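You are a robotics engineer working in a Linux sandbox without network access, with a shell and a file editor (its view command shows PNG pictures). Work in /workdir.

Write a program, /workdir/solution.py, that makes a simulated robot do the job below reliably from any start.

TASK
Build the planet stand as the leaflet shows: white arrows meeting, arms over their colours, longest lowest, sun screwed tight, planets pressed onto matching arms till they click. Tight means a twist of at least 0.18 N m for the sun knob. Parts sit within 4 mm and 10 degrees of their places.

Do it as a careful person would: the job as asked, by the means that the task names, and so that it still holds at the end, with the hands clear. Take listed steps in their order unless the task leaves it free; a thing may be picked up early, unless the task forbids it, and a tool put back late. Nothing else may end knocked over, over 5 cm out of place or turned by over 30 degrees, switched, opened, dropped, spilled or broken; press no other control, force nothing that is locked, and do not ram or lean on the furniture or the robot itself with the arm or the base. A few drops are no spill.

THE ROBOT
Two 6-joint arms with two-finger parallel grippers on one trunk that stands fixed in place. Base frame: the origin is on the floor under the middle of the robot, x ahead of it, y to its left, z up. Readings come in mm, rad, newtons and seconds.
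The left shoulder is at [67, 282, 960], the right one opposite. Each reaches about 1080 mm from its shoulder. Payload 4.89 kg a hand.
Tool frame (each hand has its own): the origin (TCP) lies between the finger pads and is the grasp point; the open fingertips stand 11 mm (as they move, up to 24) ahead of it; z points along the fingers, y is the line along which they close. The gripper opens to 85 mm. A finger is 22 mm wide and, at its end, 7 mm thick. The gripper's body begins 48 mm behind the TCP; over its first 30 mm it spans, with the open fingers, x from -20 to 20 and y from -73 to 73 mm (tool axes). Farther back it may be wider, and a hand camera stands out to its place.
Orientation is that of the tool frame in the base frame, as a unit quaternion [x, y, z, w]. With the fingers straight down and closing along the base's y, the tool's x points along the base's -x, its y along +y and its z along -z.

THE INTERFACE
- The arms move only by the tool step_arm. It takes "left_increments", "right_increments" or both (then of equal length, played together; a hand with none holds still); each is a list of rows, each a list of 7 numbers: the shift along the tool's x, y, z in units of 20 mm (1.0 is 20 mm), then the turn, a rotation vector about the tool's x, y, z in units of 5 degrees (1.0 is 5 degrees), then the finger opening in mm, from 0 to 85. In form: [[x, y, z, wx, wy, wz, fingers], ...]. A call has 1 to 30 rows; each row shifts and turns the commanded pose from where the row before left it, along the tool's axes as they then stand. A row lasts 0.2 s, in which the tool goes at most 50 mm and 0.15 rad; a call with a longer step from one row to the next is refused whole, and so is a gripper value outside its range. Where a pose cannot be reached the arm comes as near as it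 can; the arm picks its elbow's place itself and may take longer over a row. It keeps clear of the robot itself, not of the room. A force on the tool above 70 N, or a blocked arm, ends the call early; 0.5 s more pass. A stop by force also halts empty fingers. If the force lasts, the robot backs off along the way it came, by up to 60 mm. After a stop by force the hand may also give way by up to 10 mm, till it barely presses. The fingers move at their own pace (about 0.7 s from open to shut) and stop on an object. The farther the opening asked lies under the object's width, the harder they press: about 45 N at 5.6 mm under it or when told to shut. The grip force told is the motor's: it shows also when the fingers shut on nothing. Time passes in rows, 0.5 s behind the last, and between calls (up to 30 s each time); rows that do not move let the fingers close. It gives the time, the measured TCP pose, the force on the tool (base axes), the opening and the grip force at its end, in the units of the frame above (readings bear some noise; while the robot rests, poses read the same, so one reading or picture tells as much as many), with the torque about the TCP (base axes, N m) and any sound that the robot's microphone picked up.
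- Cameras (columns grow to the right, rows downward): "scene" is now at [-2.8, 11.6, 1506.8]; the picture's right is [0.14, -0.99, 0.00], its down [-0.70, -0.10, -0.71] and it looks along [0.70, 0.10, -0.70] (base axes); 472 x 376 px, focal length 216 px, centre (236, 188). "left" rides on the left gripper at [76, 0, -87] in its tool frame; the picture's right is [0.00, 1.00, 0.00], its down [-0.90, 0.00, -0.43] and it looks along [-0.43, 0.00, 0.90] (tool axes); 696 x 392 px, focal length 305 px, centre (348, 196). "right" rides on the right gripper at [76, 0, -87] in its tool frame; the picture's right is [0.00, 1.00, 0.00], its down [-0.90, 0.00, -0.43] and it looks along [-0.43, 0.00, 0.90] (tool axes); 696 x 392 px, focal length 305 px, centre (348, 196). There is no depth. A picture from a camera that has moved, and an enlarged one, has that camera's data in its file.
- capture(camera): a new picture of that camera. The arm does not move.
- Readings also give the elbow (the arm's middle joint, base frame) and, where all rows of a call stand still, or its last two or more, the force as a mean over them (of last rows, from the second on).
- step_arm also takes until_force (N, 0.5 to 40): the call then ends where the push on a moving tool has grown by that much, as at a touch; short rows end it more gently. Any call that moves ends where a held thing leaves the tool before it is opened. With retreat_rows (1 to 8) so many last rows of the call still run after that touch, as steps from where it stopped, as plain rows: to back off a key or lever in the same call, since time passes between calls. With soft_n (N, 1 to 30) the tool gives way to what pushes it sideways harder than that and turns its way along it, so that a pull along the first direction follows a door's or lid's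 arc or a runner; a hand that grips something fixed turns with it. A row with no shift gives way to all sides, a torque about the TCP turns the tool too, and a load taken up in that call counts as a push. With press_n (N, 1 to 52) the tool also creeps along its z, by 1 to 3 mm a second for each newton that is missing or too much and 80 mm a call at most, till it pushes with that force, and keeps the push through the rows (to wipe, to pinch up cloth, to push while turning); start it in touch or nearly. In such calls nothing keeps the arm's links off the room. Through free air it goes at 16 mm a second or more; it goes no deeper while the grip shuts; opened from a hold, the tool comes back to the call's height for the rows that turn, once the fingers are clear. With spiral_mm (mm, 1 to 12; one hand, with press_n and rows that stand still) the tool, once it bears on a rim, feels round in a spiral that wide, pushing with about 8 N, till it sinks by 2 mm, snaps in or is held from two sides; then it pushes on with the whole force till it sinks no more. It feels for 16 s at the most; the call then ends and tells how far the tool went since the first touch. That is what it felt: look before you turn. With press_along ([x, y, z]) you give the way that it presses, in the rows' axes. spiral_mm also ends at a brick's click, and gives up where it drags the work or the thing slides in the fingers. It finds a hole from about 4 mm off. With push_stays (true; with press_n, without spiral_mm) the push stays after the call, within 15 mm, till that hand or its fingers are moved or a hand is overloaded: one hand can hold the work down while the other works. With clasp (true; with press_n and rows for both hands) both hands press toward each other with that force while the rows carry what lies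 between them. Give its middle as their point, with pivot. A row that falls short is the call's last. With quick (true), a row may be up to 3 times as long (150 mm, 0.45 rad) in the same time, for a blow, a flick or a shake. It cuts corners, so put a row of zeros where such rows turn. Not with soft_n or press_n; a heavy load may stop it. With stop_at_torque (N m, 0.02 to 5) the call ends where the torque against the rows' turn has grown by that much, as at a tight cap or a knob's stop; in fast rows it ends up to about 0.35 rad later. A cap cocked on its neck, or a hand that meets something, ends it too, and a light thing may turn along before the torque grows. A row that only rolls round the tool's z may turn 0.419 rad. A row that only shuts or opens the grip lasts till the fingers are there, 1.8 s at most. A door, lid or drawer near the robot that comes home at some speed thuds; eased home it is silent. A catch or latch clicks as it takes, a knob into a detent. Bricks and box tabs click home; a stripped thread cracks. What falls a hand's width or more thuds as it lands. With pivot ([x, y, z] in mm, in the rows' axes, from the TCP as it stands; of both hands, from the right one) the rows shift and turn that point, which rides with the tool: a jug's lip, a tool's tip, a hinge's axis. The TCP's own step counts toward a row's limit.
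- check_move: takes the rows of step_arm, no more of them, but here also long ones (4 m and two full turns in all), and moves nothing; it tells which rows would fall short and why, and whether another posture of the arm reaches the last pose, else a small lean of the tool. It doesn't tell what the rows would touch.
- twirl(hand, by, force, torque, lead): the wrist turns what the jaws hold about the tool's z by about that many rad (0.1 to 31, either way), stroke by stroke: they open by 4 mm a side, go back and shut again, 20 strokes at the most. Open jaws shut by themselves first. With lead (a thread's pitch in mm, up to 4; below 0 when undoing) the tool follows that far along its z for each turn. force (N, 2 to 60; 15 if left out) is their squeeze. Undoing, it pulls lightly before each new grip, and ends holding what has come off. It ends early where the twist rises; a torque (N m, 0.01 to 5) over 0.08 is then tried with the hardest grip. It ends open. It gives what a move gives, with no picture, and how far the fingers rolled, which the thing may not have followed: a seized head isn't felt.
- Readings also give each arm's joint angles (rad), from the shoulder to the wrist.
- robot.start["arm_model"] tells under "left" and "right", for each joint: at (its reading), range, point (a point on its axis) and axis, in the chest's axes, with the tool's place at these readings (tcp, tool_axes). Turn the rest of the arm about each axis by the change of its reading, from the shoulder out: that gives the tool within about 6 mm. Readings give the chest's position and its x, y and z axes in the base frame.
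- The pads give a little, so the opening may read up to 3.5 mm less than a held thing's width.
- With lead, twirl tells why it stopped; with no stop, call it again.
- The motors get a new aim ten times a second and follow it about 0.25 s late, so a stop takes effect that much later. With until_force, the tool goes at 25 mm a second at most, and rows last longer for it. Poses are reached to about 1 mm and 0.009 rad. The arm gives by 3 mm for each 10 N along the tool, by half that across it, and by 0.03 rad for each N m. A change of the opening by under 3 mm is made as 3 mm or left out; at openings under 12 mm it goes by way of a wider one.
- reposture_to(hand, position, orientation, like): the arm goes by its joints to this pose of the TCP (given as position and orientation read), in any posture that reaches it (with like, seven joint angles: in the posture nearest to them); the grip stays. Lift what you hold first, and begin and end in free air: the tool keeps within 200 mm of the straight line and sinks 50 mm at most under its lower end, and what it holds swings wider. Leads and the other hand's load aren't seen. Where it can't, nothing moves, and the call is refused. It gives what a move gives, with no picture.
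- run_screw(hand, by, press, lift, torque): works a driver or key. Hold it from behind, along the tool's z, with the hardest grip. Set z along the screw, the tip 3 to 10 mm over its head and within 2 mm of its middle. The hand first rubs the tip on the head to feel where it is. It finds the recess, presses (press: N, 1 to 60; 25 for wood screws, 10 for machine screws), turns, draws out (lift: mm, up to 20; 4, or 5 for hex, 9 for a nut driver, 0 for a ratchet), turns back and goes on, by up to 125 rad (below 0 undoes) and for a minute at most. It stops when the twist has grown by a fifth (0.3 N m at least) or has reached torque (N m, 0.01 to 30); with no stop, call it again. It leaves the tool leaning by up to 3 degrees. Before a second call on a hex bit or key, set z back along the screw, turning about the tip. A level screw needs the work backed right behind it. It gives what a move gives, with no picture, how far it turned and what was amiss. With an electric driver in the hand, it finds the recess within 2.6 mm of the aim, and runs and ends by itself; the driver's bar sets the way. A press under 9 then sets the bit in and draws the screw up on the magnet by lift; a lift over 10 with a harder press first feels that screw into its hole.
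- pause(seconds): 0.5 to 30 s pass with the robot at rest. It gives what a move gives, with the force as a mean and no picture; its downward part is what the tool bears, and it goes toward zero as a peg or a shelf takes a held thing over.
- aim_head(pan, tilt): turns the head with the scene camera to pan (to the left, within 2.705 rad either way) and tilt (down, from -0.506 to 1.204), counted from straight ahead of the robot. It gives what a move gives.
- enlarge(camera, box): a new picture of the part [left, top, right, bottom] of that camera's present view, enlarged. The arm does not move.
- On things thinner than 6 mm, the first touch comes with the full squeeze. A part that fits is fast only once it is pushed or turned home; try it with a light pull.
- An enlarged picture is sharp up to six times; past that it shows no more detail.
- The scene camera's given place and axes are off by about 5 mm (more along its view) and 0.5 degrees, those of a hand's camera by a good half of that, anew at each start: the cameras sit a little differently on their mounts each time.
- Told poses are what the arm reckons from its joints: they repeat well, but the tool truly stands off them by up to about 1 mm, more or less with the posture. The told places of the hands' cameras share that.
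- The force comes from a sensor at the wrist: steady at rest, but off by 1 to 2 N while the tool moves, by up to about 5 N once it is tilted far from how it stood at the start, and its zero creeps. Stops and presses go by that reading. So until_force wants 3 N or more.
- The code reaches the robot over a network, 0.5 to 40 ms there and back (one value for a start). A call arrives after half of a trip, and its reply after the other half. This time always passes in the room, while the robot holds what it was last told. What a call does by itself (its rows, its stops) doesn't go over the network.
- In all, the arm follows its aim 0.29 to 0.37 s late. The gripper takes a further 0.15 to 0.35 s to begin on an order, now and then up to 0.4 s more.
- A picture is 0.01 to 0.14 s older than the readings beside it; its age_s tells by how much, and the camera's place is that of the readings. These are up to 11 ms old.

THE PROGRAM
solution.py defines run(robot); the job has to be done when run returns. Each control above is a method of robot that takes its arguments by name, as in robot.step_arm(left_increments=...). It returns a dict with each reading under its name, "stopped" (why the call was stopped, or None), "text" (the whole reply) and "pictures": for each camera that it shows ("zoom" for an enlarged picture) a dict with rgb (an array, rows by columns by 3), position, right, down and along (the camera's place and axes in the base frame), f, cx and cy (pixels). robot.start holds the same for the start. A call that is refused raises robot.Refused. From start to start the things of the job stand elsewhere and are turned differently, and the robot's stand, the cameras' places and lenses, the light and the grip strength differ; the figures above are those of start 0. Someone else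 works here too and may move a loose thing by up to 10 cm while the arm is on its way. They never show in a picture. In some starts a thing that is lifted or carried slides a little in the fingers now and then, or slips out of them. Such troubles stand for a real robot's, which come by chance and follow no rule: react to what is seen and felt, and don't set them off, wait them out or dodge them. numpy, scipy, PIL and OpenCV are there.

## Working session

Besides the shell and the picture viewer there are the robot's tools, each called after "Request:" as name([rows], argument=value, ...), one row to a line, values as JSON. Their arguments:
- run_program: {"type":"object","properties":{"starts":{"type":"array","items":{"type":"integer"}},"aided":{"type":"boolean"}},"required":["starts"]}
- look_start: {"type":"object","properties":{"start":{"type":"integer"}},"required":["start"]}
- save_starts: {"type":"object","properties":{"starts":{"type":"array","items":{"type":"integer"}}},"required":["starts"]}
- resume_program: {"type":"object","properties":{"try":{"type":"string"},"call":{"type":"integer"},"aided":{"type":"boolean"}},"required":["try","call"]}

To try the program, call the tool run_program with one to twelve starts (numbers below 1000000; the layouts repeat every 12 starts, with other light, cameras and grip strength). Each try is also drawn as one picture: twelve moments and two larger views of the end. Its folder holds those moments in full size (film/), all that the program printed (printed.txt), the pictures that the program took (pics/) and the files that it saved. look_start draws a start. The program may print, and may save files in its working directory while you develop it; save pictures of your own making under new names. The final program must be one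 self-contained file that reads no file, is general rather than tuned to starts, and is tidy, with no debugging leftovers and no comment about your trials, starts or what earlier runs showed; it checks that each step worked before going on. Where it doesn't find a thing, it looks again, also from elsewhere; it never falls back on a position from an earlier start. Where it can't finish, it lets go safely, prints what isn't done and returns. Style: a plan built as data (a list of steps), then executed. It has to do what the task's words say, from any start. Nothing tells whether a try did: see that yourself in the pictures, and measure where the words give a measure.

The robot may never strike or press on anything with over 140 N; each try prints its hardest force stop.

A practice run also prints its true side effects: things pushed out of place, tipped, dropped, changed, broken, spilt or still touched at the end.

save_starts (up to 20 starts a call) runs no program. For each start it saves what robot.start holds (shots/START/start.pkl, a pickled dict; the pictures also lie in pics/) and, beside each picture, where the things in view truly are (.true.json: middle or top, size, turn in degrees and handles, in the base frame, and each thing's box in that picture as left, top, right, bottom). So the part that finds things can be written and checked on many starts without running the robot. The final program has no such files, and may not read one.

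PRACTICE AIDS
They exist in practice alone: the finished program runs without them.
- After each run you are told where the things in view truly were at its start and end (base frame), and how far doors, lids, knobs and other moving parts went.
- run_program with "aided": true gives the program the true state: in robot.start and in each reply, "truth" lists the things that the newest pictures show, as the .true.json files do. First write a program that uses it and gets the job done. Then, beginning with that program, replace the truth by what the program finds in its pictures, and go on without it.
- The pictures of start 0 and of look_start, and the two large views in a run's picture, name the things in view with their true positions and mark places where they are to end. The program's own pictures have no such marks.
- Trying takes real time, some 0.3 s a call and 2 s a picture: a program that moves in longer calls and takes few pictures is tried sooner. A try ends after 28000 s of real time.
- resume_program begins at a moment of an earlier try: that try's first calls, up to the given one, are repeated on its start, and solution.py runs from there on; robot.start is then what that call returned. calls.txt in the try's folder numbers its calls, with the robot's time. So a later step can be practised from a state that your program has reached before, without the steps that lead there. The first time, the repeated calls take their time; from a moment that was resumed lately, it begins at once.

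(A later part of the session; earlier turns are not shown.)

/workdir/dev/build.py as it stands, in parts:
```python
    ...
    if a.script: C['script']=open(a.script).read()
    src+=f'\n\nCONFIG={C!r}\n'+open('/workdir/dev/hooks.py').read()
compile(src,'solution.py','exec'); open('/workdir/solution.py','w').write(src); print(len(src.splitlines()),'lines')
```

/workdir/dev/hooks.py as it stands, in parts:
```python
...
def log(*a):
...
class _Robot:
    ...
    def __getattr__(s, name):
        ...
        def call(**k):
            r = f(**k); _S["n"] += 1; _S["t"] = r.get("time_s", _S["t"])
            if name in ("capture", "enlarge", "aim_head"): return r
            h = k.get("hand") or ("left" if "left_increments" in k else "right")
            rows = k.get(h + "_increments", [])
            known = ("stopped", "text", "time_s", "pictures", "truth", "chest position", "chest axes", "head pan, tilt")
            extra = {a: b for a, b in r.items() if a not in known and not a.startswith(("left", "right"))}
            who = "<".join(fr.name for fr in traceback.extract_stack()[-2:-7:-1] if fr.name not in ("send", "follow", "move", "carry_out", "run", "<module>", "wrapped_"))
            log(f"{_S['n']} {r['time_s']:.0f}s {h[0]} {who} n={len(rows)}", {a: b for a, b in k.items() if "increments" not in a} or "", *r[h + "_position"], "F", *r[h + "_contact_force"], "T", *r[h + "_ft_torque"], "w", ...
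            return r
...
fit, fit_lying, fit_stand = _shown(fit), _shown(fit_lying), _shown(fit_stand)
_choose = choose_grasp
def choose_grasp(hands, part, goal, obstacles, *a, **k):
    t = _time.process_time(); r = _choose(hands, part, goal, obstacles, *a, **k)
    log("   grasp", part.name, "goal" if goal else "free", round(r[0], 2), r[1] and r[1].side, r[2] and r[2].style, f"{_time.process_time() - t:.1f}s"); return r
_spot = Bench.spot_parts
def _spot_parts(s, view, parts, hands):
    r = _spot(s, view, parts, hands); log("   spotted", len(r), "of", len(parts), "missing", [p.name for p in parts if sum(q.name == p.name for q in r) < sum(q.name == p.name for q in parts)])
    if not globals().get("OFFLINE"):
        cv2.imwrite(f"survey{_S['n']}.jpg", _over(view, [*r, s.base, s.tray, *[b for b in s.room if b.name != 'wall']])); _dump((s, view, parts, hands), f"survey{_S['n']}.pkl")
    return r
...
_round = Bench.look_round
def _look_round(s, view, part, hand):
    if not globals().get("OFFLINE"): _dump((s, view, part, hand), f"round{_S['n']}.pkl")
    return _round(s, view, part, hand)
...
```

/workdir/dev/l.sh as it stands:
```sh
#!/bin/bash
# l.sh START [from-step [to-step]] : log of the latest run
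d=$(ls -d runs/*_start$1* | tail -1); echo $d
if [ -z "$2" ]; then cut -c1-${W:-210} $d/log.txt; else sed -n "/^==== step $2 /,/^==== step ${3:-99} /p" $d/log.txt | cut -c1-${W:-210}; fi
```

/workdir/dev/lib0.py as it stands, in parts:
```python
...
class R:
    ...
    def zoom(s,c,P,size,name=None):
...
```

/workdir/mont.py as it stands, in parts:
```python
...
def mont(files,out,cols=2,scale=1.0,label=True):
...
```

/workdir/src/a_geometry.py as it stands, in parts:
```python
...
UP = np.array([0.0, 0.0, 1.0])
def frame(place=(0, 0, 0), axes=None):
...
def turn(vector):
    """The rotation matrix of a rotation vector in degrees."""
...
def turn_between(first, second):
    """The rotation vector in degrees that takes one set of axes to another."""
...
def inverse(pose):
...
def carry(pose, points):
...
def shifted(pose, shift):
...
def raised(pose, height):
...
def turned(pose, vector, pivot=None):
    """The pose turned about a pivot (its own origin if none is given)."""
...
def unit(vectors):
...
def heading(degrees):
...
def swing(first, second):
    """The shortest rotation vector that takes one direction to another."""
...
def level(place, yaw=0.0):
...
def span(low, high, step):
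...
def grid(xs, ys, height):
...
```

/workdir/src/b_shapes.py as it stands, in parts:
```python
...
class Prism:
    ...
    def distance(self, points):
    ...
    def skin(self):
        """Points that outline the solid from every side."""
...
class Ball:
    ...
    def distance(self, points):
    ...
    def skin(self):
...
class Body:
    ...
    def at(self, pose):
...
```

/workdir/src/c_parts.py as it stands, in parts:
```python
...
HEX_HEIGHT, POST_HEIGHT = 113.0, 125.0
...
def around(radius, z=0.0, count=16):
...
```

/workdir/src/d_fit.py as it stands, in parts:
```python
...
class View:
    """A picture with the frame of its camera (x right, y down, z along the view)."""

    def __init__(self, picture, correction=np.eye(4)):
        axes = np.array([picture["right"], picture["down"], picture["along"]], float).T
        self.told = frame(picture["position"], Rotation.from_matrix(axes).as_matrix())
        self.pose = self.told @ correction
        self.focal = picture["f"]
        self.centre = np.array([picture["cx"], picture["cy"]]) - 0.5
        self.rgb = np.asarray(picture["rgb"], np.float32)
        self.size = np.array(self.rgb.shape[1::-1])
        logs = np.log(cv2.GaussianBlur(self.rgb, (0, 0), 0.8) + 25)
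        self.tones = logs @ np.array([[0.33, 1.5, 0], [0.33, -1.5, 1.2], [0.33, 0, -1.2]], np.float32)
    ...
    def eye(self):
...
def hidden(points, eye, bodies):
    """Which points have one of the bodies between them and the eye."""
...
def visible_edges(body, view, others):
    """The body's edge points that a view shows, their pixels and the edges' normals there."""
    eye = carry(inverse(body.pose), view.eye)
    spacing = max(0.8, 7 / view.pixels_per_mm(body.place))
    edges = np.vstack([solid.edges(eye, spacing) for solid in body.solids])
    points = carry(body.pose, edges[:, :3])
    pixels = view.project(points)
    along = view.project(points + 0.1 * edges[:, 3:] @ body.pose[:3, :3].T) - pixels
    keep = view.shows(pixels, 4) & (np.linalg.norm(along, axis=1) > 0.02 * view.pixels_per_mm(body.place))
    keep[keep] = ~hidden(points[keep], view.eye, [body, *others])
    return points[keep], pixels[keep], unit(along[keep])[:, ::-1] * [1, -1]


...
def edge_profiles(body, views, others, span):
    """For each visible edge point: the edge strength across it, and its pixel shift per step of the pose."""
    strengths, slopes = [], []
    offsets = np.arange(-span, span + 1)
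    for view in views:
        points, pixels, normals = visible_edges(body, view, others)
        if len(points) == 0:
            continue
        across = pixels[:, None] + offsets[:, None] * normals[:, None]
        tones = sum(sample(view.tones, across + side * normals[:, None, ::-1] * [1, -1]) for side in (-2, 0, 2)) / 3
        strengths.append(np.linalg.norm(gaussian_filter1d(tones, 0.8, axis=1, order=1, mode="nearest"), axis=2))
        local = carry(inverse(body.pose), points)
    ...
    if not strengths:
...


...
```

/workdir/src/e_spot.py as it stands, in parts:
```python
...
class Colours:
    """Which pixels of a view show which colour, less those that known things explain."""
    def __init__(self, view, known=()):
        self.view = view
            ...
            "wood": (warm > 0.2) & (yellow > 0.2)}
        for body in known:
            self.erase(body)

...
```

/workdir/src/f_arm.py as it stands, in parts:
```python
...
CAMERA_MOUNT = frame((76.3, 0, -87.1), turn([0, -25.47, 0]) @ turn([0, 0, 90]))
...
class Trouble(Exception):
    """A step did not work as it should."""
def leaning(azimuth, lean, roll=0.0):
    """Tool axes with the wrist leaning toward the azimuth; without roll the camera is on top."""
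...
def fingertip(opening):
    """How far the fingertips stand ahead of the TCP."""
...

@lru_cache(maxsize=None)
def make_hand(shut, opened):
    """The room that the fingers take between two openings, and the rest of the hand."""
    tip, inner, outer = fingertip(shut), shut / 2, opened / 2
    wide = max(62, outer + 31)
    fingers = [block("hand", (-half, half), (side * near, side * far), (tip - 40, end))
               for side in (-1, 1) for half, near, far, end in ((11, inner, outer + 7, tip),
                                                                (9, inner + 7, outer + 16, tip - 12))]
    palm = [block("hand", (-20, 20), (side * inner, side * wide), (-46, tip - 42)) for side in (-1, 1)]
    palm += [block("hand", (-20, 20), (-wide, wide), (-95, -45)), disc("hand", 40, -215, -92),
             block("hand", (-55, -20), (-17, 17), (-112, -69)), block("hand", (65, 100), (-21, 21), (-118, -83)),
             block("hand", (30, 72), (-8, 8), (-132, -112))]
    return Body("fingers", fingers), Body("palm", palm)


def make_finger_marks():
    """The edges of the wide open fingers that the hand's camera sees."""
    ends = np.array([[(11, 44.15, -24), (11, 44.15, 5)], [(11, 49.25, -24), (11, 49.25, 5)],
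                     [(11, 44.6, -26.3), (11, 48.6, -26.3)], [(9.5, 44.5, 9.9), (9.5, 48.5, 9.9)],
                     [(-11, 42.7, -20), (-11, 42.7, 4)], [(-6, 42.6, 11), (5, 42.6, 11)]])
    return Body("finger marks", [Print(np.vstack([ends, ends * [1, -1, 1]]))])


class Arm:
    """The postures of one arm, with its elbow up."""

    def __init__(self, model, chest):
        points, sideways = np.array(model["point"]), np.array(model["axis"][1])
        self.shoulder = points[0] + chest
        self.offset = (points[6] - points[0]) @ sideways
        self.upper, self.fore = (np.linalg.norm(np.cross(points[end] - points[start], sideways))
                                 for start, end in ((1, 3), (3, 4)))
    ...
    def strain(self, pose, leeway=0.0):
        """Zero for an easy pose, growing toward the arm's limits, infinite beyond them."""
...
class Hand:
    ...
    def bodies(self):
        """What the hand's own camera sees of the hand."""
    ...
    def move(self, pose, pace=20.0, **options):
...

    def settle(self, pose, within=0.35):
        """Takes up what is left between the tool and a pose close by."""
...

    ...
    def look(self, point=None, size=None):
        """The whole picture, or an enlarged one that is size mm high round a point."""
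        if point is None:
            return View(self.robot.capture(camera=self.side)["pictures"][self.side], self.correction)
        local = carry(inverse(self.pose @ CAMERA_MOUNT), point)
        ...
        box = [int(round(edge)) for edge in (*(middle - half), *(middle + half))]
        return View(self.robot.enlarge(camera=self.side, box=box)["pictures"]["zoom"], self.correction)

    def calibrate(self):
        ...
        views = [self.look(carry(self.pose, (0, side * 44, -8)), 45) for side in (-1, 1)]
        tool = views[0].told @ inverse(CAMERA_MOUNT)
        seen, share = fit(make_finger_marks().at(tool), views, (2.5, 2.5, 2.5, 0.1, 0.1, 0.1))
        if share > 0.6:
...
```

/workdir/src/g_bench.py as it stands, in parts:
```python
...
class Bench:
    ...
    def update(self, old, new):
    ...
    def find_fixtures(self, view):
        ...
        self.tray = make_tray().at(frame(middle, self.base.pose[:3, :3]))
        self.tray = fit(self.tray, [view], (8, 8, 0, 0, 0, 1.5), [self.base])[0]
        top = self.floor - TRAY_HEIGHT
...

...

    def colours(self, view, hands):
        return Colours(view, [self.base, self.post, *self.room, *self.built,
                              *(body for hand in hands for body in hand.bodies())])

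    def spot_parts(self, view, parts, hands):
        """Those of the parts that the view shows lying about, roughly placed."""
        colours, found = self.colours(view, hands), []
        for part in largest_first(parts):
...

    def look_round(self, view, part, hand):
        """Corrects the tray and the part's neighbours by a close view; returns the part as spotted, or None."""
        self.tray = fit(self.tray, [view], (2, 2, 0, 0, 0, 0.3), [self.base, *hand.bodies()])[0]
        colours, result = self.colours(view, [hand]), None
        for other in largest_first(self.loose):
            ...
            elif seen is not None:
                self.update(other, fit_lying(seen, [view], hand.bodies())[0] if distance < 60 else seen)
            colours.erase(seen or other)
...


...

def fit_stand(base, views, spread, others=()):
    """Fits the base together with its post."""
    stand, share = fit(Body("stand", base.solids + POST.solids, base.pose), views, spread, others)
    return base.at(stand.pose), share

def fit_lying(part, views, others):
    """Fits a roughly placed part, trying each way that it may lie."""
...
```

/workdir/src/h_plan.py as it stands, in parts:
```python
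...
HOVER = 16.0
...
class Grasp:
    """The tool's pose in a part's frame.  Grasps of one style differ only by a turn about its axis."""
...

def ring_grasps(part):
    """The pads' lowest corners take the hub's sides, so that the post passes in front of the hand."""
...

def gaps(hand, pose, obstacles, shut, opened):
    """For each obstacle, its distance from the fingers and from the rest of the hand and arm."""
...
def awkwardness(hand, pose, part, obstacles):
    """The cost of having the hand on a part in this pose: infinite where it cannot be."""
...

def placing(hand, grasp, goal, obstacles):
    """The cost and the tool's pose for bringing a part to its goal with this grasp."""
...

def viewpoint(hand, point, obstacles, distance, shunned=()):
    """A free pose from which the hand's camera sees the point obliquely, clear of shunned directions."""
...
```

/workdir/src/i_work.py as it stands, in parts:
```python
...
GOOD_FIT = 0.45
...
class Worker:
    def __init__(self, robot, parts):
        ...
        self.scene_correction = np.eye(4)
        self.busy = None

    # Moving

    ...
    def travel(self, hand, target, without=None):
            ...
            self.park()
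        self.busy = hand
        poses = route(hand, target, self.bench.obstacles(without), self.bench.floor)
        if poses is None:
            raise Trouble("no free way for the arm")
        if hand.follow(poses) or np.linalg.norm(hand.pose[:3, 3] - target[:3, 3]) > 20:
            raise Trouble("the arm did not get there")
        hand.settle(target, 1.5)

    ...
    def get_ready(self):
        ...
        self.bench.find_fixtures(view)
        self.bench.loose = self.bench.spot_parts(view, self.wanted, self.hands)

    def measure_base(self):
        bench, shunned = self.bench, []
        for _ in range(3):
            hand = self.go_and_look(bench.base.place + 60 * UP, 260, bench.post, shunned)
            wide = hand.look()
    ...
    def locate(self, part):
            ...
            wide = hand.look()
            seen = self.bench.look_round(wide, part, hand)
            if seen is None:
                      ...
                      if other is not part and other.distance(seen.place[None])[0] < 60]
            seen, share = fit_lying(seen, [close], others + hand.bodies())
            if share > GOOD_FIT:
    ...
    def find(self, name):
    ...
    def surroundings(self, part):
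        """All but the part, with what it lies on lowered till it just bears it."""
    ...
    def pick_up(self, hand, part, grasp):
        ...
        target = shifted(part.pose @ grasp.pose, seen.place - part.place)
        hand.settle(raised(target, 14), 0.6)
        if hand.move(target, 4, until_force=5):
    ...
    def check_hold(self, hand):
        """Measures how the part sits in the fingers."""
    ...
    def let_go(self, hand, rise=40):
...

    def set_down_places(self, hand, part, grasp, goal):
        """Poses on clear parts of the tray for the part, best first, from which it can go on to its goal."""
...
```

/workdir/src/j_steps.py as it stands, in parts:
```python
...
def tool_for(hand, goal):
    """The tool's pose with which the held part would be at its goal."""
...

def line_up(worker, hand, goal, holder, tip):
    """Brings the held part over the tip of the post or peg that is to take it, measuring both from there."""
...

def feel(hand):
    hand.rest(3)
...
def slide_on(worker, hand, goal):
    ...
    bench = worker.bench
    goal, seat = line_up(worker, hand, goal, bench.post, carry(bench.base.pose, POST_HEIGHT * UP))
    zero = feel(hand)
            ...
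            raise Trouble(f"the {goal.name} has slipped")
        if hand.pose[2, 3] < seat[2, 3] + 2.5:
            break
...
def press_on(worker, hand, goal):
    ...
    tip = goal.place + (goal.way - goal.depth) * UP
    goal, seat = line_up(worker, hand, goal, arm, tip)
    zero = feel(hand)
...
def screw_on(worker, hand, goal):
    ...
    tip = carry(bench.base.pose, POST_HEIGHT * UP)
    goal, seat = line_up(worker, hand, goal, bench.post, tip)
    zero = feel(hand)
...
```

```bash
cd /workdir; W=330 dev/l.sh 0 16 | grep -v "settle<\|rest<feel" | head -32 | cut -c1-250; ls runs/014_start0/pics | tail -24 | grep png | xargs; python3 - <<'E'
import sys,glob; sys.path.insert(0,'.')
from mont import mont
import cv2
f=sorted(glob.glob('runs/014_start0/fits/*.jpg'))[-5:]; g=sorted(glob.glob('runs/014_start0/pics/*zoom.png'))
ims=[cv2.resize(cv2.imread(x),None,fx=.62,fy=.62,interpolation=cv2.INTER_AREA) for x in f+[g[-8],g[-7],g[-5],g[-1]]]
mont(ims,'v/a.png',3)
E
```

```text
runs/014_start0
==== step 16 blue planet call 99 time 152.3
100 158s r travel<park<travel n=23  401.3 -410.0 1091.8 F 0.2 -0.3 0.4 T 0.05 0.04 -0.01 w 34.7  
102 163s l travel<go_and_look<locate n=12  669.6 429.7 858.9 F 0.1 0.3 0.0 T -0.06 0.02 -0.02 w 46.0  
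103 165s l rest<grip<go_and_look<locate n=1  669.6 429.7 858.9 F 0.0 0.1 0.1 T -0.04 0.01 -0.01 w 85.1  
   fit27 look_round tray q=0.73 at [819.1   83.15 749.8 ] d [-1.3   1.16 -0.  ] rot [ 0.   -0.   -0.11] tilt 0.0 yaw 89.9
   fit28 locate blue planet q=0.89 at [676.88 423.6  764.86] d [-0.56  0.42 -0.95] rot [ -0.12 -89.18  -0.11] tilt 89.2 yaw 0.1
   grasp blue planet goal 1.32 left (np.float64(50.0), 180) 3.4s
106 176s l travel<pick_up<fetch n=29  671.1 423.6 818.5 F 0.8 -3.1 3.5 T 0.34 0.38 0.35 w 41.6  
   fit29 pick_up blue planet q=0.97 at [677.51 423.97 765.01] d [0.63 0.37 0.15] rot [0.01 1.07 0.38] tilt 88.1 yaw 0.1
109 179s l pick_up<fetch n=4 {'until_force': 5} 671.0 423.6 778.0 F 0.4 -2.9 3.2 T 0.3 0.31 0.32 w 41.6  
110 180s l rest<grip<pick_up<fetch n=1  670.9 423.5 778.0 F 0.6 -3.5 3.9 T 0.36 0.37 0.34 w 29.9  
111 182s l shift<pick_up n=5  672.2 423.5 818.8 F 0.5 -3.5 2.2 T 0.37 0.3 0.36 w 29.9  
   fit30 check_hold blue planet q=0.77 at [678.42 423.39 805.35] d [-0.43 -0.08 -0.47] rot [-0.01 -0.65 -0.5 ] tilt 88.9 yaw -0.0
113 189s l travel<line_up<press_on n=30  845.7 208.2 858.6 F 0.4 -4.1 4.0 T 0.47 0.53 0.52 w 29.9  
   fit31 line_up blue arm q=0.13 at [858.79  82.58 791.3 ] d [-0.97 -1.4  -0.  ] rot [-0. -0.  0.] tilt 0.0 yaw 90.0
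116 191s l travel<line_up<press_on n=1  846.4 208.1 862.3 F 0.5 -4.1 3.8 T 0.47 0.53 0.51 w 29.9  
   fit32 check_hold blue planet q=0.82 at [860.19 205.28 855.9 ] d [ 0.75 -0.24 -0.07] rot [-0.72  0.32 -0.01] tilt 1.0 yaw 169.6
122 197s l shift<press_on n=7 {'until_force': 4} 845.7 209.1 836.7 F 0.5 -4.6 4.1 T 0.49 0.54 0.56 w 29.9  
## [123] press [ 0.3 -0.4  0.1] [-0.42  0.72 -1.01]
125 200s l shift<press_on n=7 {'until_force': 4} 846.3 209.8 831.1 F 0.8 -4.3 4.3 T 0.47 0.4 0.56 w 29.9 stopped in row 6 (left hand): FORCE {'stopped in row 6 (left hand)': "the force on the tool changed by as much as was asked; the commanded pose n
## [126] press [0.4 2.2 1. ] [ 0.39  1.05 -6.29]
128 203s l shift<press_on n=8 {'until_force': 5} 846.7 210.1 827.5 F -0.3 -1.2 5.9 T 0.62 0.57 0.64 w 29.9 stopped in row 6 (left hand): FORCE {'stopped in row 6 (left hand)': "the force on the tool changed by as much as was asked; the commanded pose
## [129] press [1.4 3.8 1.3] [-0.1   2.   -9.79]
131 206s l shift<press_on n=8 {'until_force': 5} 846.5 210.8 824.2 F 1.5 -0.7 6.5 T 0.51 0.42 0.64 w 29.9 stopped in row 6 (left hand): FORCE {'stopped in row 6 (left hand)': "the force on the tool changed by as much as was asked; the commanded pose 
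## [132] press [0.9 5.  2.7] [  0.01   2.29 -13.29]
134 208s l shift<press_on n=8 {'until_force': 5} 846.7 210.7 824.1 F 1.3 -0.5 6.8 T 0.49 0.43 0.61 w 29.9 stopped in row 4 (left hand): FORCE {'stopped in row 4 (left hand)': "the force on the tool changed by as much as was asked; the commanded pose 
## [135] press [0.9 5.3 2.8] [  0.21   2.19 -13.39]
137 211s l shift<press_on n=8 {'until_force': 5} 846.7 210.7 824.1 F 0.2 -0.3 7.0 T 0.51 0.47 0.59 w 29.9 stopped in row 4 (left hand): FORCE {'stopped in row 4 (left hand)': "the force on the tool changed by as much as was asked; the commanded pose 
## [138] press [1.1 5.  2.9] [  0.11   2.19 -13.39]
140 213s l shift<press_on n=8 {'until_force': 5} 846.6 210.6 824.2 F 1.6 -0.4 6.6 T 0.47 0.47 0.56 w 29.9 stopped in row 4 (left hand): FORCE {'stopped in row 4 (left hand)': "the force on the tool changed by as much as was asked; the commanded pose 
## [141] press [1.  5.  2.8] [  0.11   2.19 -13.29]
129_zoom.png 134_zoom.png 138_zoom.png 140_zoom.png 147_zoom.png 151_zoom.png 154_zoom.png 157_zoom.png 160_zoom.png 164_zoom.png 167_zoom.png 171_zoom.png
```

View /workdir/v/a.png

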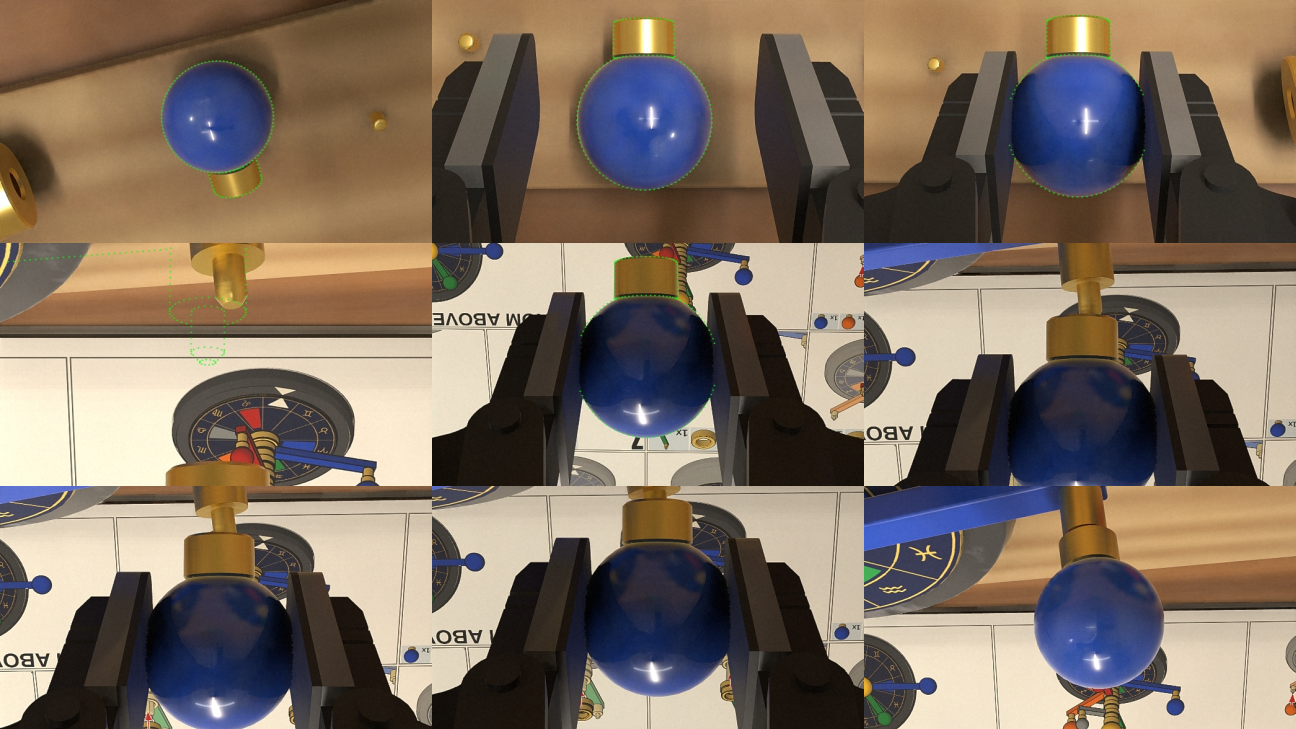

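```bash
cd /workdir; python3 - <<'E'
def sub(p,*pairs):
    s=open(p).read()
    for a,b in pairs:
        assert a in s,(p,a); s=s.replace(a,b)
    open(p,'w').write(s)
sub('src/d_fit.py',
('''    """A picture with the frame of its camera (x right, y down, z along the view)."""

    def __init__(self, picture, correction=np.eye(4)):
''','''    """A picture, the frame of its camera (x right, y down, z along the view) and what blocks its view."""

    def __init__(self, picture, correction=np.eye(4), blockers=()):
        self.blockers = list(blockers)
'''),
("[body, *others])\n    return points","[body, *others, *view.blockers])\n    return points"))
sub('src/e_spot.py',("for body in known:","for body in (*known, *view.blockers):"))
sub('src/f_arm.py',
('''            return View(self.robot.capture(camera=self.side)["pictures"][self.side], self.correction)''',
 '''            return View(self.robot.capture(camera=self.side)["pictures"][self.side], self.correction, self.bodies())'''),
('''box=box)["pictures"]["zoom"], self.correction)''','''box=box)["pictures"]["zoom"], self.correction, self.bodies())'''),
('''        tool = views[0].told @ inverse(CAMERA_MOUNT)
''','''        for view in views:
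            view.blockers = []
        tool = views[0].told @ inverse(CAMERA_MOUNT)
'''),
('''within=0.35):''','''within=0.6):'''),("for _ in range(3):\n            off","for _ in range(2):\n            off"))
sub('src/g_bench.py',
('''    def colours(self, view, hands):
        return Colours(view, [self.base, self.post, *self.room, *self.built,
                              *(body for hand in hands for body in hand.bodies())])
''','''    def colours(self, view):
        return Colours(view, [self.base, self.post, *self.room, *self.built])
'''),
("def spot_parts(self, view, parts, hands):","def spot_parts(self, view, parts):"),("self.colours(view, hands), []","self.colours(view), []"),
("def look_round(self, view, part, hand):","def look_round(self, view, part):"),("[self.base, *hand.bodies()])[0]","[self.base])[0]"),
("self.colours(view, [hand]), None","self.colours(view), None"),("fit_lying(seen, [view], hand.bodies())[0]","fit_lying(seen, [view])[0]"),
("def fit_stand(base, views, spread, others=()):","def fit_stand(base, views, spread):"),("base.pose), views, spread, others)","base.pose), views, spread)"),
("def fit_lying(part, views, others):","def fit_lying(part, views, others=()):"))
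sub('dev/hooks.py',("def _spot_parts(s, view, parts, hands):","def _spot_parts(s, view, parts):"),("_spot(s, view, parts, hands)","_spot(s, view, parts)"),("(s, view, parts, hands)","(s, view, parts)"),
("def _look_round(s, view, part, hand):","def _look_round(s, view, part):"),("(s, view, part, hand)","(s, view, part)"),
('''not a.startswith(("left", "right"))}''','''not a.startswith(("left", "right", "stopped"))}'''))
s=open('dev/hooks.py').read()
a=s.index("_choose = choose_grasp"); b=s.index("_spot = Bench")
s=s[:a]+'''_choose = choose_grasp
def choose_grasp(part, offers, obstacles, *a, **k):
    t = _time.process_time(); r = _choose(part, offers, obstacles, *a, **k)
    log("   grasp", part.name, round(r[0], 2), r[1] and r[1].side, r[2] and tuple(map(int, r[2].style)), f"{_time.process_time() - t:.1f}s"); return r
'''+s[b:]
open('dev/hooks.py','w').write(s)

s=open('src/h_plan.py').read()
a=s.index("def ring_grasps"); b=s.index("def gaps(")
s=s[:a]+'''@lru_cache(maxsize=None)
def ring_grasps(width):
    """The pads' lowest corners take the hub's sides, so that the post passes in front of the hand."""
    grasps = []
    for azimuth, lean, roll in product(span(0, 350, 10), (0, 10, 20, 26, 31, 36, 42), (0, 180)):
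        axes = leaning(azimuth, lean, roll)
        corner = max(4, 11 - 0.35 * lean) * heading(azimuth) - 4.3 * UP
        to_corner = fingertip(width) * axes[:, 2] + 11 * axes[:, 0] * np.sign(axes[:, 0] @ heading(azimuth))
        grasps.append(Grasp(frame(corner - to_corner, axes), (lean, roll), ((lean - 28) / 25) ** 2))
    return grasps


@lru_cache(maxsize=None)
def knob_grasps(width):
    """The ends of the pads take the ball."""
    grasps = []
    for azimuth, lean, roll, twist in product(span(0, 345, 15), span(10, 150, 10), (0, 180), (0, -15, 15, -30, 30)):
        axes = leaning(azimuth, lean, roll + twist)
        middle = np.array([0, 0, fingertip(width) - 0.28 * width])
        cost = ((lean - 50) / 40) ** 2 + (twist / 40) ** 2
        grasps.append(Grasp(frame(-axes @ middle, axes), (lean, roll + twist), cost))
    return grasps


def grasps_from_above(part):
    grasps = knob_grasps(part.width) if part.knob else ring_grasps(part.width)
    upward = part.pose[2, :3]
    return [grasp for grasp in grasps if upward @ grasp.pose[:3, 2] < -0.5 and abs(upward @ grasp.pose[:3, 1]) < 0.3]


'''+s[b:]
a=s.index("def placing("); b=s.index("def viewpoint(")
s=s[:a]+'''def cheapest(options, surcharge, effort):
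    """Adds a surcharge that is slow to reckon to the cheaper of the options (cost, ...); lists them by the sum."""
    found = []
    for cost, *rest in sorted(options, key=lambda option: option[0]):
        if cost == np.inf or len(found) == effort:
            break
        cost += surcharge(*rest)
        if cost < np.inf:
            found.append((cost, *rest))
    return sorted(found, key=lambda option: option[0])


def placing(hand, grasp, goal, obstacles, effort=5):
    """The cost and the tool's pose for bringing a part to its goal; a knob's collar must be in the camera's view."""
    if goal.knob and unit(carry(grasp, CAMERA_MOUNT[:3, 3]))[2] > 0.6:
        return np.inf, None
    poses = [goal.pose @ level((0, 0, 0), spin) @ grasp for spin in ([0] if goal.keyed else span(0, 345, 15))]
    options = [(hand.arm.strain(pose) + hand.arm.strain(raised(pose, goal.way + HOVER)) / 2, pose) for pose in poses]
    return (cheapest(options, lambda pose: awkwardness(hand, pose, goal, obstacles), effort) or [(np.inf, None)])[0]


def placing_costs(goal, obstacles):
    """A function that gives, and remembers, the cost of placing the part with a hand and grasp."""
    known = {}

    def cost(hand, grasp):
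        key = (hand, grasp if goal.keyed else grasp.style)
        if key not in known:
            known[key] = placing(hand, grasp.pose, goal, obstacles)[0]
        return known[key]
    return cost


def reaching(hand, part, grasp):
    """The cost of reaching a part, which grows on the other arm's side."""
    over = -np.sign(hand.arm.shoulder[1]) * part.place[1]
    return np.inf if over > 330 else max(over, 0) / 300 + hand.arm.strain(part.pose @ grasp)


def choose_grasp(part, hands, obstacles, onward=lambda hand, grasp: 0.0):
    """The cost, hand and grasp that are best for picking the part up, given the cost of going on with it."""
    def surcharge(hand, grasp):
        cost = onward(hand, grasp)
        return cost if cost == np.inf else cost + awkwardness(hand, part.pose @ grasp.pose, part, obstacles)

    options = [(grasp.cost + reaching(hand, part, grasp.pose), hand, grasp)
               for hand in hands for grasp in grasps_from_above(part)]
    return (cheapest(options, surcharge, 40) or [(np.inf, None, None)])[0]


def resting_poses(part, bench):
    """The part, lying as it does or level, turned every way on clear places of the tray; each with its cost."""
    others = [body for body in bench.obstacles() if body not in (bench.table, bench.tray)]
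    part = part.at(frame(axes=part.pose[:3, :3] if part.knob else turn(swing(part.pose[:3, 2], UP)) @ part.pose[:3, :3]))
    places = carry(bench.tray.pose, grid(span(-360, 360, 30), span(-130, 130, 26), -part.points()[:, 2].min()))
    for yaw in span(0, 340, 20):
        laid = turned(part.pose, yaw * UP)
        points = places[:, None] + carry(laid, part.skin[::len(part.skin) // 40])
        room = np.min([body.distance(points).min(1) for body in others], axis=0)
        inside = bench.tray.distance(points * (1, 1, 0) + (bench.floor - 4) * UP).max(1) < -3.9
        for place, free in zip(places[inside & (room > 12)], room[inside & (room > 12)]):
            yield 3 * np.exp(-free / 20) + (place[0] - 650) / 300, part.at(shifted(laid, place))


def choose_resting_pose(hand, hands, attitude, bench, onward):
    """Where to lay the held part so that a hand can go on with it; failing that, anywhere clear."""
    grasp, obstacles = inverse(hand.held.pose), bench.obstacles()
    options = [(cost + reaching(hand, laid, grasp), laid) for cost, laid in resting_poses(attitude, bench)]
    options = [option for option in options if option[0] < np.inf]
    if not options:
        return None
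    clear = [body.at(raised(body.pose, -1)) if body is bench.tray else body for body in obstacles]
    sequels = cheapest([(next_grasp.cost, taker, next_grasp) for taker in hands
                        for next_grasp in grasps_from_above(options[0][1])], onward, 60)[:12:2]
    relays = [(cost + later + reaching(taker, laid, next_grasp.pose), laid, taker, next_grasp.pose)
              for cost, laid in options for later, taker, next_grasp in sequels]

    def laying(laid):
        return awkwardness(hand, laid.pose @ grasp, laid, clear)

    def relaying(laid, taker, next_grasp):
        cost = laying(laid)
        return cost if cost == np.inf else cost + awkwardness(taker, laid.pose @ next_grasp, laid, clear)

    found = cheapest(sorted(relays, key=lambda relay: relay[0])[:600], relaying, 20) or cheapest(options, laying, 10)
    return found[0][1] if found else None


'''+s[b:]
open('src/h_plan.py','w').write(s)

s=open('src/i_work.py').read()
s=s.replace("self.wanted, self.hands)","self.wanted)").replace(", hand.bodies())",")").replace("look_round(wide, part, hand)","look_round(wide, part)").replace("others + hand.bodies())","others)")
a=s.index("    def set_down_places")
s=s[:a]+'''    def set_down(self, hand, goal):
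        """Lays the held part on the tray, placed and turned to suit the way to its goal."""
        onward = placing_costs(goal, self.bench.obstacles())
        laid = choose_resting_pose(hand, self.hands, self.lay, self.bench, onward)
        if laid is None:
            raise Trouble(f"no room to lay the {goal.name} down")
        target = laid.pose @ inverse(hand.held.pose)
        self.travel(hand, raised(target, 30))
        hand.move(raised(target, -3), 5, until_force=4)
        if hand.pose[2, 3] > target[2, 3] + 4:
            hand.shift(40 * UP)
            raise Trouble(f"something lies where the {goal.name} was to be laid")
        self.bench.update(None, self.let_go(hand))

    def fetch(self, goal):
        """Takes the part in a grasp that will do for its goal, laying it down on the way if need be."""
        for relays in range(4):
            part = self.lay = self.find(goal.name)
            obstacles = self.surroundings(part)
            cost, hand, grasp = choose_grasp(part, self.hands, obstacles, placing_costs(goal, obstacles))
            direct = cost < 9 + 3 * relays
            if not direct:
                cost, hand, grasp = choose_grasp(part, self.hands, obstacles)
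            if hand is None:
                raise Trouble(f"the {part.name} cannot be grasped where it lies")
            self.pick_up(hand, part, grasp)
            if direct and placing(hand, inverse(hand.held.pose), goal, self.bench.obstacles())[0] < np.inf:
                return hand
            self.set_down(hand, goal)
        raise Trouble(f"no grasp takes the {goal.name} to its place")
'''
s=s.replace("        self.busy = None\n\n    # Moving","        self.busy = self.lay = None\n\n    # Moving")
open('src/i_work.py','w').write(s)

s=open('src/j_steps.py').read()
a=s.index("def line_up("); b=s.index("def feel(")
s=s[:a]+'''def sighting_poses(hand, above, tip, built):
    """Poses near the one above the goal from which the camera sees the tip past the held part."""
    sideways = unit(above[:3, 2] * (1, 1, 0))
    offsets = [40 * UP, 0 * UP] if hand.held.knob else [aside * sideways for aside in (0, -22, 22, -105)]
    poses = [pose for pose in (shifted(above, offset) for offset in offsets) if hand.arm.strain(pose) < np.inf and not
             hidden(tip + around(4, 0.5), carry(pose, CAMERA_MOUNT[:3, 3]),
                    [hand.held.at(pose @ hand.held.pose), *built]).any()]
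    return poses if hand.held.knob else poses[:1]


def line_up(worker, hand, goal, holder, spread):
    """Brings the held part over the post or peg that is to take it, measuring both from there."""
    bench, views = worker.bench, []
    pose = placing(hand, inverse(hand.held.pose), goal, bench.obstacles(), 12)[1]
    if pose is None:
        raise Trouble(f"the {goal.name} cannot be put in place as it is held")
    tip = goal.place + (goal.way - goal.depth) * UP
    others = [part for part in bench.built if part is not holder]
    for stop in sighting_poses(hand, raised(pose, goal.way + HOVER), tip, others):
        worker.travel(hand, stop)
        views.append(hand.look(tip - 4 * UP, 44))
        views[-1].blockers.append(hand.load)
    seen, share = fit(holder, views, spread, others) if views else (holder, 1.0)
    if share < GOOD_FIT:
        raise Trouble(f"the {holder.name} is not where it should be")
    shift = carry(seen.pose @ inverse(holder.pose), tip) - tip
    goal = goal.at(shifted(goal.pose, shift))
    worker.travel(hand, raised(shifted(pose, shift), goal.way + HOVER))
    worker.check_hold(hand)
    seat = tool_for(hand, goal)
    hand.settle(raised(seat, goal.way + 4), 0.4)
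    return goal, seat


'''+s[b:]
s=s.replace("bench.post, carry(bench.base.pose, POST_HEIGHT * UP))","bench.post, (1.2, 1.2, 0, 0, 0, 0))")
s=s.replace("line_up(worker, hand, goal, arm, tip)","line_up(worker, hand, goal, arm, (0.8, 0.8, 1, 0, 1, 2.5))")
s=s.replace("line_up(worker, hand, goal, bench.post, tip)","line_up(worker, hand, goal, bench.post, (1.2, 1.2, 0.5, 0, 0, 0))")
s=s.replace("if hand.pose[2, 3] < seat[2, 3] + 2.5:","if hand.pose[2, 3] < seat[2, 3] + 4:")
open('src/j_steps.py','w').write(s)
s=open('src/f_arm.py').read()
s=s.replace('''        for _ in range(2):
            off''','''        for _ in range(3):
            off''')
open('src/f_arm.py','w').write(s)
s=open('src/i_work.py').read()
s=s.replace('''        self.busy = hand
        poses = route''','''        self.busy = hand
        if np.linalg.norm(hand.pose[:3, 3] - target[:3, 3]) < 3 and np.linalg.norm(turn_between(hand.pose, target)) < 2:
            return
        poses = route''').replace("hand.settle(raised(target, 14), 0.6)","hand.settle(raised(target, 14), 1.0)").replace("hand.settle(target, 1.5)","hand.settle(target, 2.5)")
open('src/i_work.py','w').write(s)
E
python3 dev/build.py
```

```text
1592 lines
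```

Request:
run_program(starts=[0,1])

```text
start 0: the program ran to its end; ended at 308 s after 205 calls; force stops 0; side effects: planet spacer is still touched; picture: runs/015_start0/film.png
truly, at the start (base frame, mm): zodiac dial middle [861.0, 295.0, 755.0], turned -8.0 degrees; blue planet arm middle [768.0, -117.0, 764.0], turned 91.0 degrees; brass spacer middle [699.0, -225.0, 754.0], turned 130.0 degrees; orange planet arm middle [882.0, -161.0, 764.0], turned -94.0 degrees; brass spacer middle [993.0, -338.0, 745.0], turned 138.0 degrees; red planet arm middle [661.0, 45.0, 764.0], turned 169.0 degrees; brass spacer middle [926.0, -294.0, 754.0], turned 18.0 degrees; green planet arm middle [690.0, 205.0, 764.0], turned 96.0 degrees; brass spacer middle [698.0, -90.0, 754.0], turned 161.0 degrees; grey planet arm middle [938.0, -114.0, 764.0], turned -75.0 degrees; brass spacer middle [773.0, -249.0, 754.0], turned 114.0 degrees; blue planet middle [681.0, 424.0, 765.0], turned -90.0 degrees; orange planet middle [893.0, 531.0, 757.0], turned 67.0 degrees; green planet middle [862.0, 493.0, 762.0], turned 3.0 degrees; grey planet middle [893.0, 423.0, 760.0], turned -149.0 degrees; sun knob middle [686.0, 335.0, 768.0], turned 95.0 degrees
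truly, at the end (base frame, mm): zodiac dial middle [860.0, 85.0, 779.0], turned -90.0 degrees; blue planet arm middle [860.0, 142.0, 800.0], turned 90.0 degrees; brass spacer middle [699.0, -225.0, 754.0], turned 130.0 degrees; orange planet arm middle [903.0, 60.0, 818.0], turned -30.0 degrees; brass spacer middle [993.0, -338.0, 745.0], turned 138.0 degrees; red planet arm middle [661.0, 45.0, 764.0], turned 169.0 degrees; brass spacer middle [404.0, -410.0, 1067.0], turned 178.0 degrees; green planet arm middle [690.0, 205.0, 764.0], turned 96.0 degrees; brass spacer middle [860.0, 85.0, 801.0], turned 55.0 degrees; grey planet arm middle [938.0, -114.0, 764.0], turned -75.0 degrees; brass spacer middle [773.0, -249.0, 754.0], turned 114.0 degrees; blue planet middle [680.0, 424.0, 765.0], turned -90.0 degrees; orange planet middle [893.0, 531.0, 757.0], turned 67.0 degrees; green planet middle [862.0, 493.0, 762.0], turned 3.0 degrees; sun knob middle [686.0, 335.0, 768.0], turned 95.0 degrees
[42 56s] seated off by [-0.39  0.12 -0.25] True
[114 163s] blue arm: no grasp takes the blue arm to its place
[139 198s] seated off by [-0.28 -0.4   0.65] True
[160 237s] seated off by [-0.02  1.1  -0.34] True
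[187 271s] seated off by [-0.4  -0.36  0.54] False
[204 303s] spacer: the post is not where it should be

start 1: the program ran to its end; ended at 506 s after 302 calls; force stops 0; side effects: planet arm orange is still touched; picture: runs/015_start1/film.png
truly, at the start (base frame, mm): zodiac dial middle [890.0, 280.0, 755.0], turned -65.0 degrees; blue planet arm middle [887.0, -384.0, 764.0], turned -86.0 degrees; brass spacer middle [676.0, -380.0, 754.0], turned -108.0 degrees; orange planet arm middle [792.0, -367.0, 764.0], turned -52.0 degrees; brass spacer middle [880.0, -224.0, 754.0], turned -90.0 degrees; red planet arm middle [825.0, -196.0, 764.0], turned -90.0 degrees; brass spacer middle [729.0, -254.0, 754.0], turned -7.0 degrees; green planet arm middle [685.0, -143.0, 764.0], turned -142.0 degrees; brass spacer middle [935.0, -275.0, 754.0], turned 170.0 degrees; grey planet arm middle [917.0, -112.0, 764.0], turned 18.0 degrees; brass spacer middle [656.0, -266.0, 752.0], turned 69.0 degrees; blue planet middle [712.0, 176.0, 765.0], turned -17.0 degrees; orange planet middle [707.0, 314.0, 765.0], turned -170.0 degrees; red planet middle [683.0, 486.0, 752.0], turned 45.0 degrees; green planet middle [750.0, 490.0, 752.0], turned 91.0 degrees; grey planet middle [838.0, 417.0, 760.0], turned -76.0 degrees
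truly, at the end (base frame, mm): zodiac dial middle [860.0, 35.0, 779.0], turned -90.0 degrees; blue planet arm middle [860.0, 93.0, 797.0], turned 90.0 degrees; brass spacer middle [860.0, 35.0, 803.0], turned -124.0 degrees; orange planet arm middle [358.0, -409.0, 1047.0], turned -180.0 degrees; red planet arm middle [825.0, -196.0, 764.0], turned -90.0 degrees; green planet arm middle [685.0, -143.0, 764.0], turned -142.0 degrees; grey planet arm middle [917.0, -112.0, 764.0], turned 18.0 degrees; brass spacer middle [656.0, -266.0, 752.0], turned 67.0 degrees; blue planet middle [713.0, 180.0, 764.0], turned 69.0 degrees; orange planet middle [708.0, 308.0, 766.0], turned -82.0 degrees; sun knob middle [740.0, 245.0, 768.0], turned 93.0 degrees
[28 32s] dial: the fingers met something at the dial
[38 41s] dial: the fingers met something at the dial
[60 68s] seated off by [ 0.42 -0.44 -2.49] False
[139 216s] blue arm: no grasp takes the blue arm to its place
[213 356s] blue arm: no grasp takes the blue arm to its place
[256 433s] seated off by [ 0.23 -0.92  1.82] True
[281 471s] seated off by [ 0.98 -0.19  0.64] True
[301 501s] orange arm: the post is not where it should be
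```

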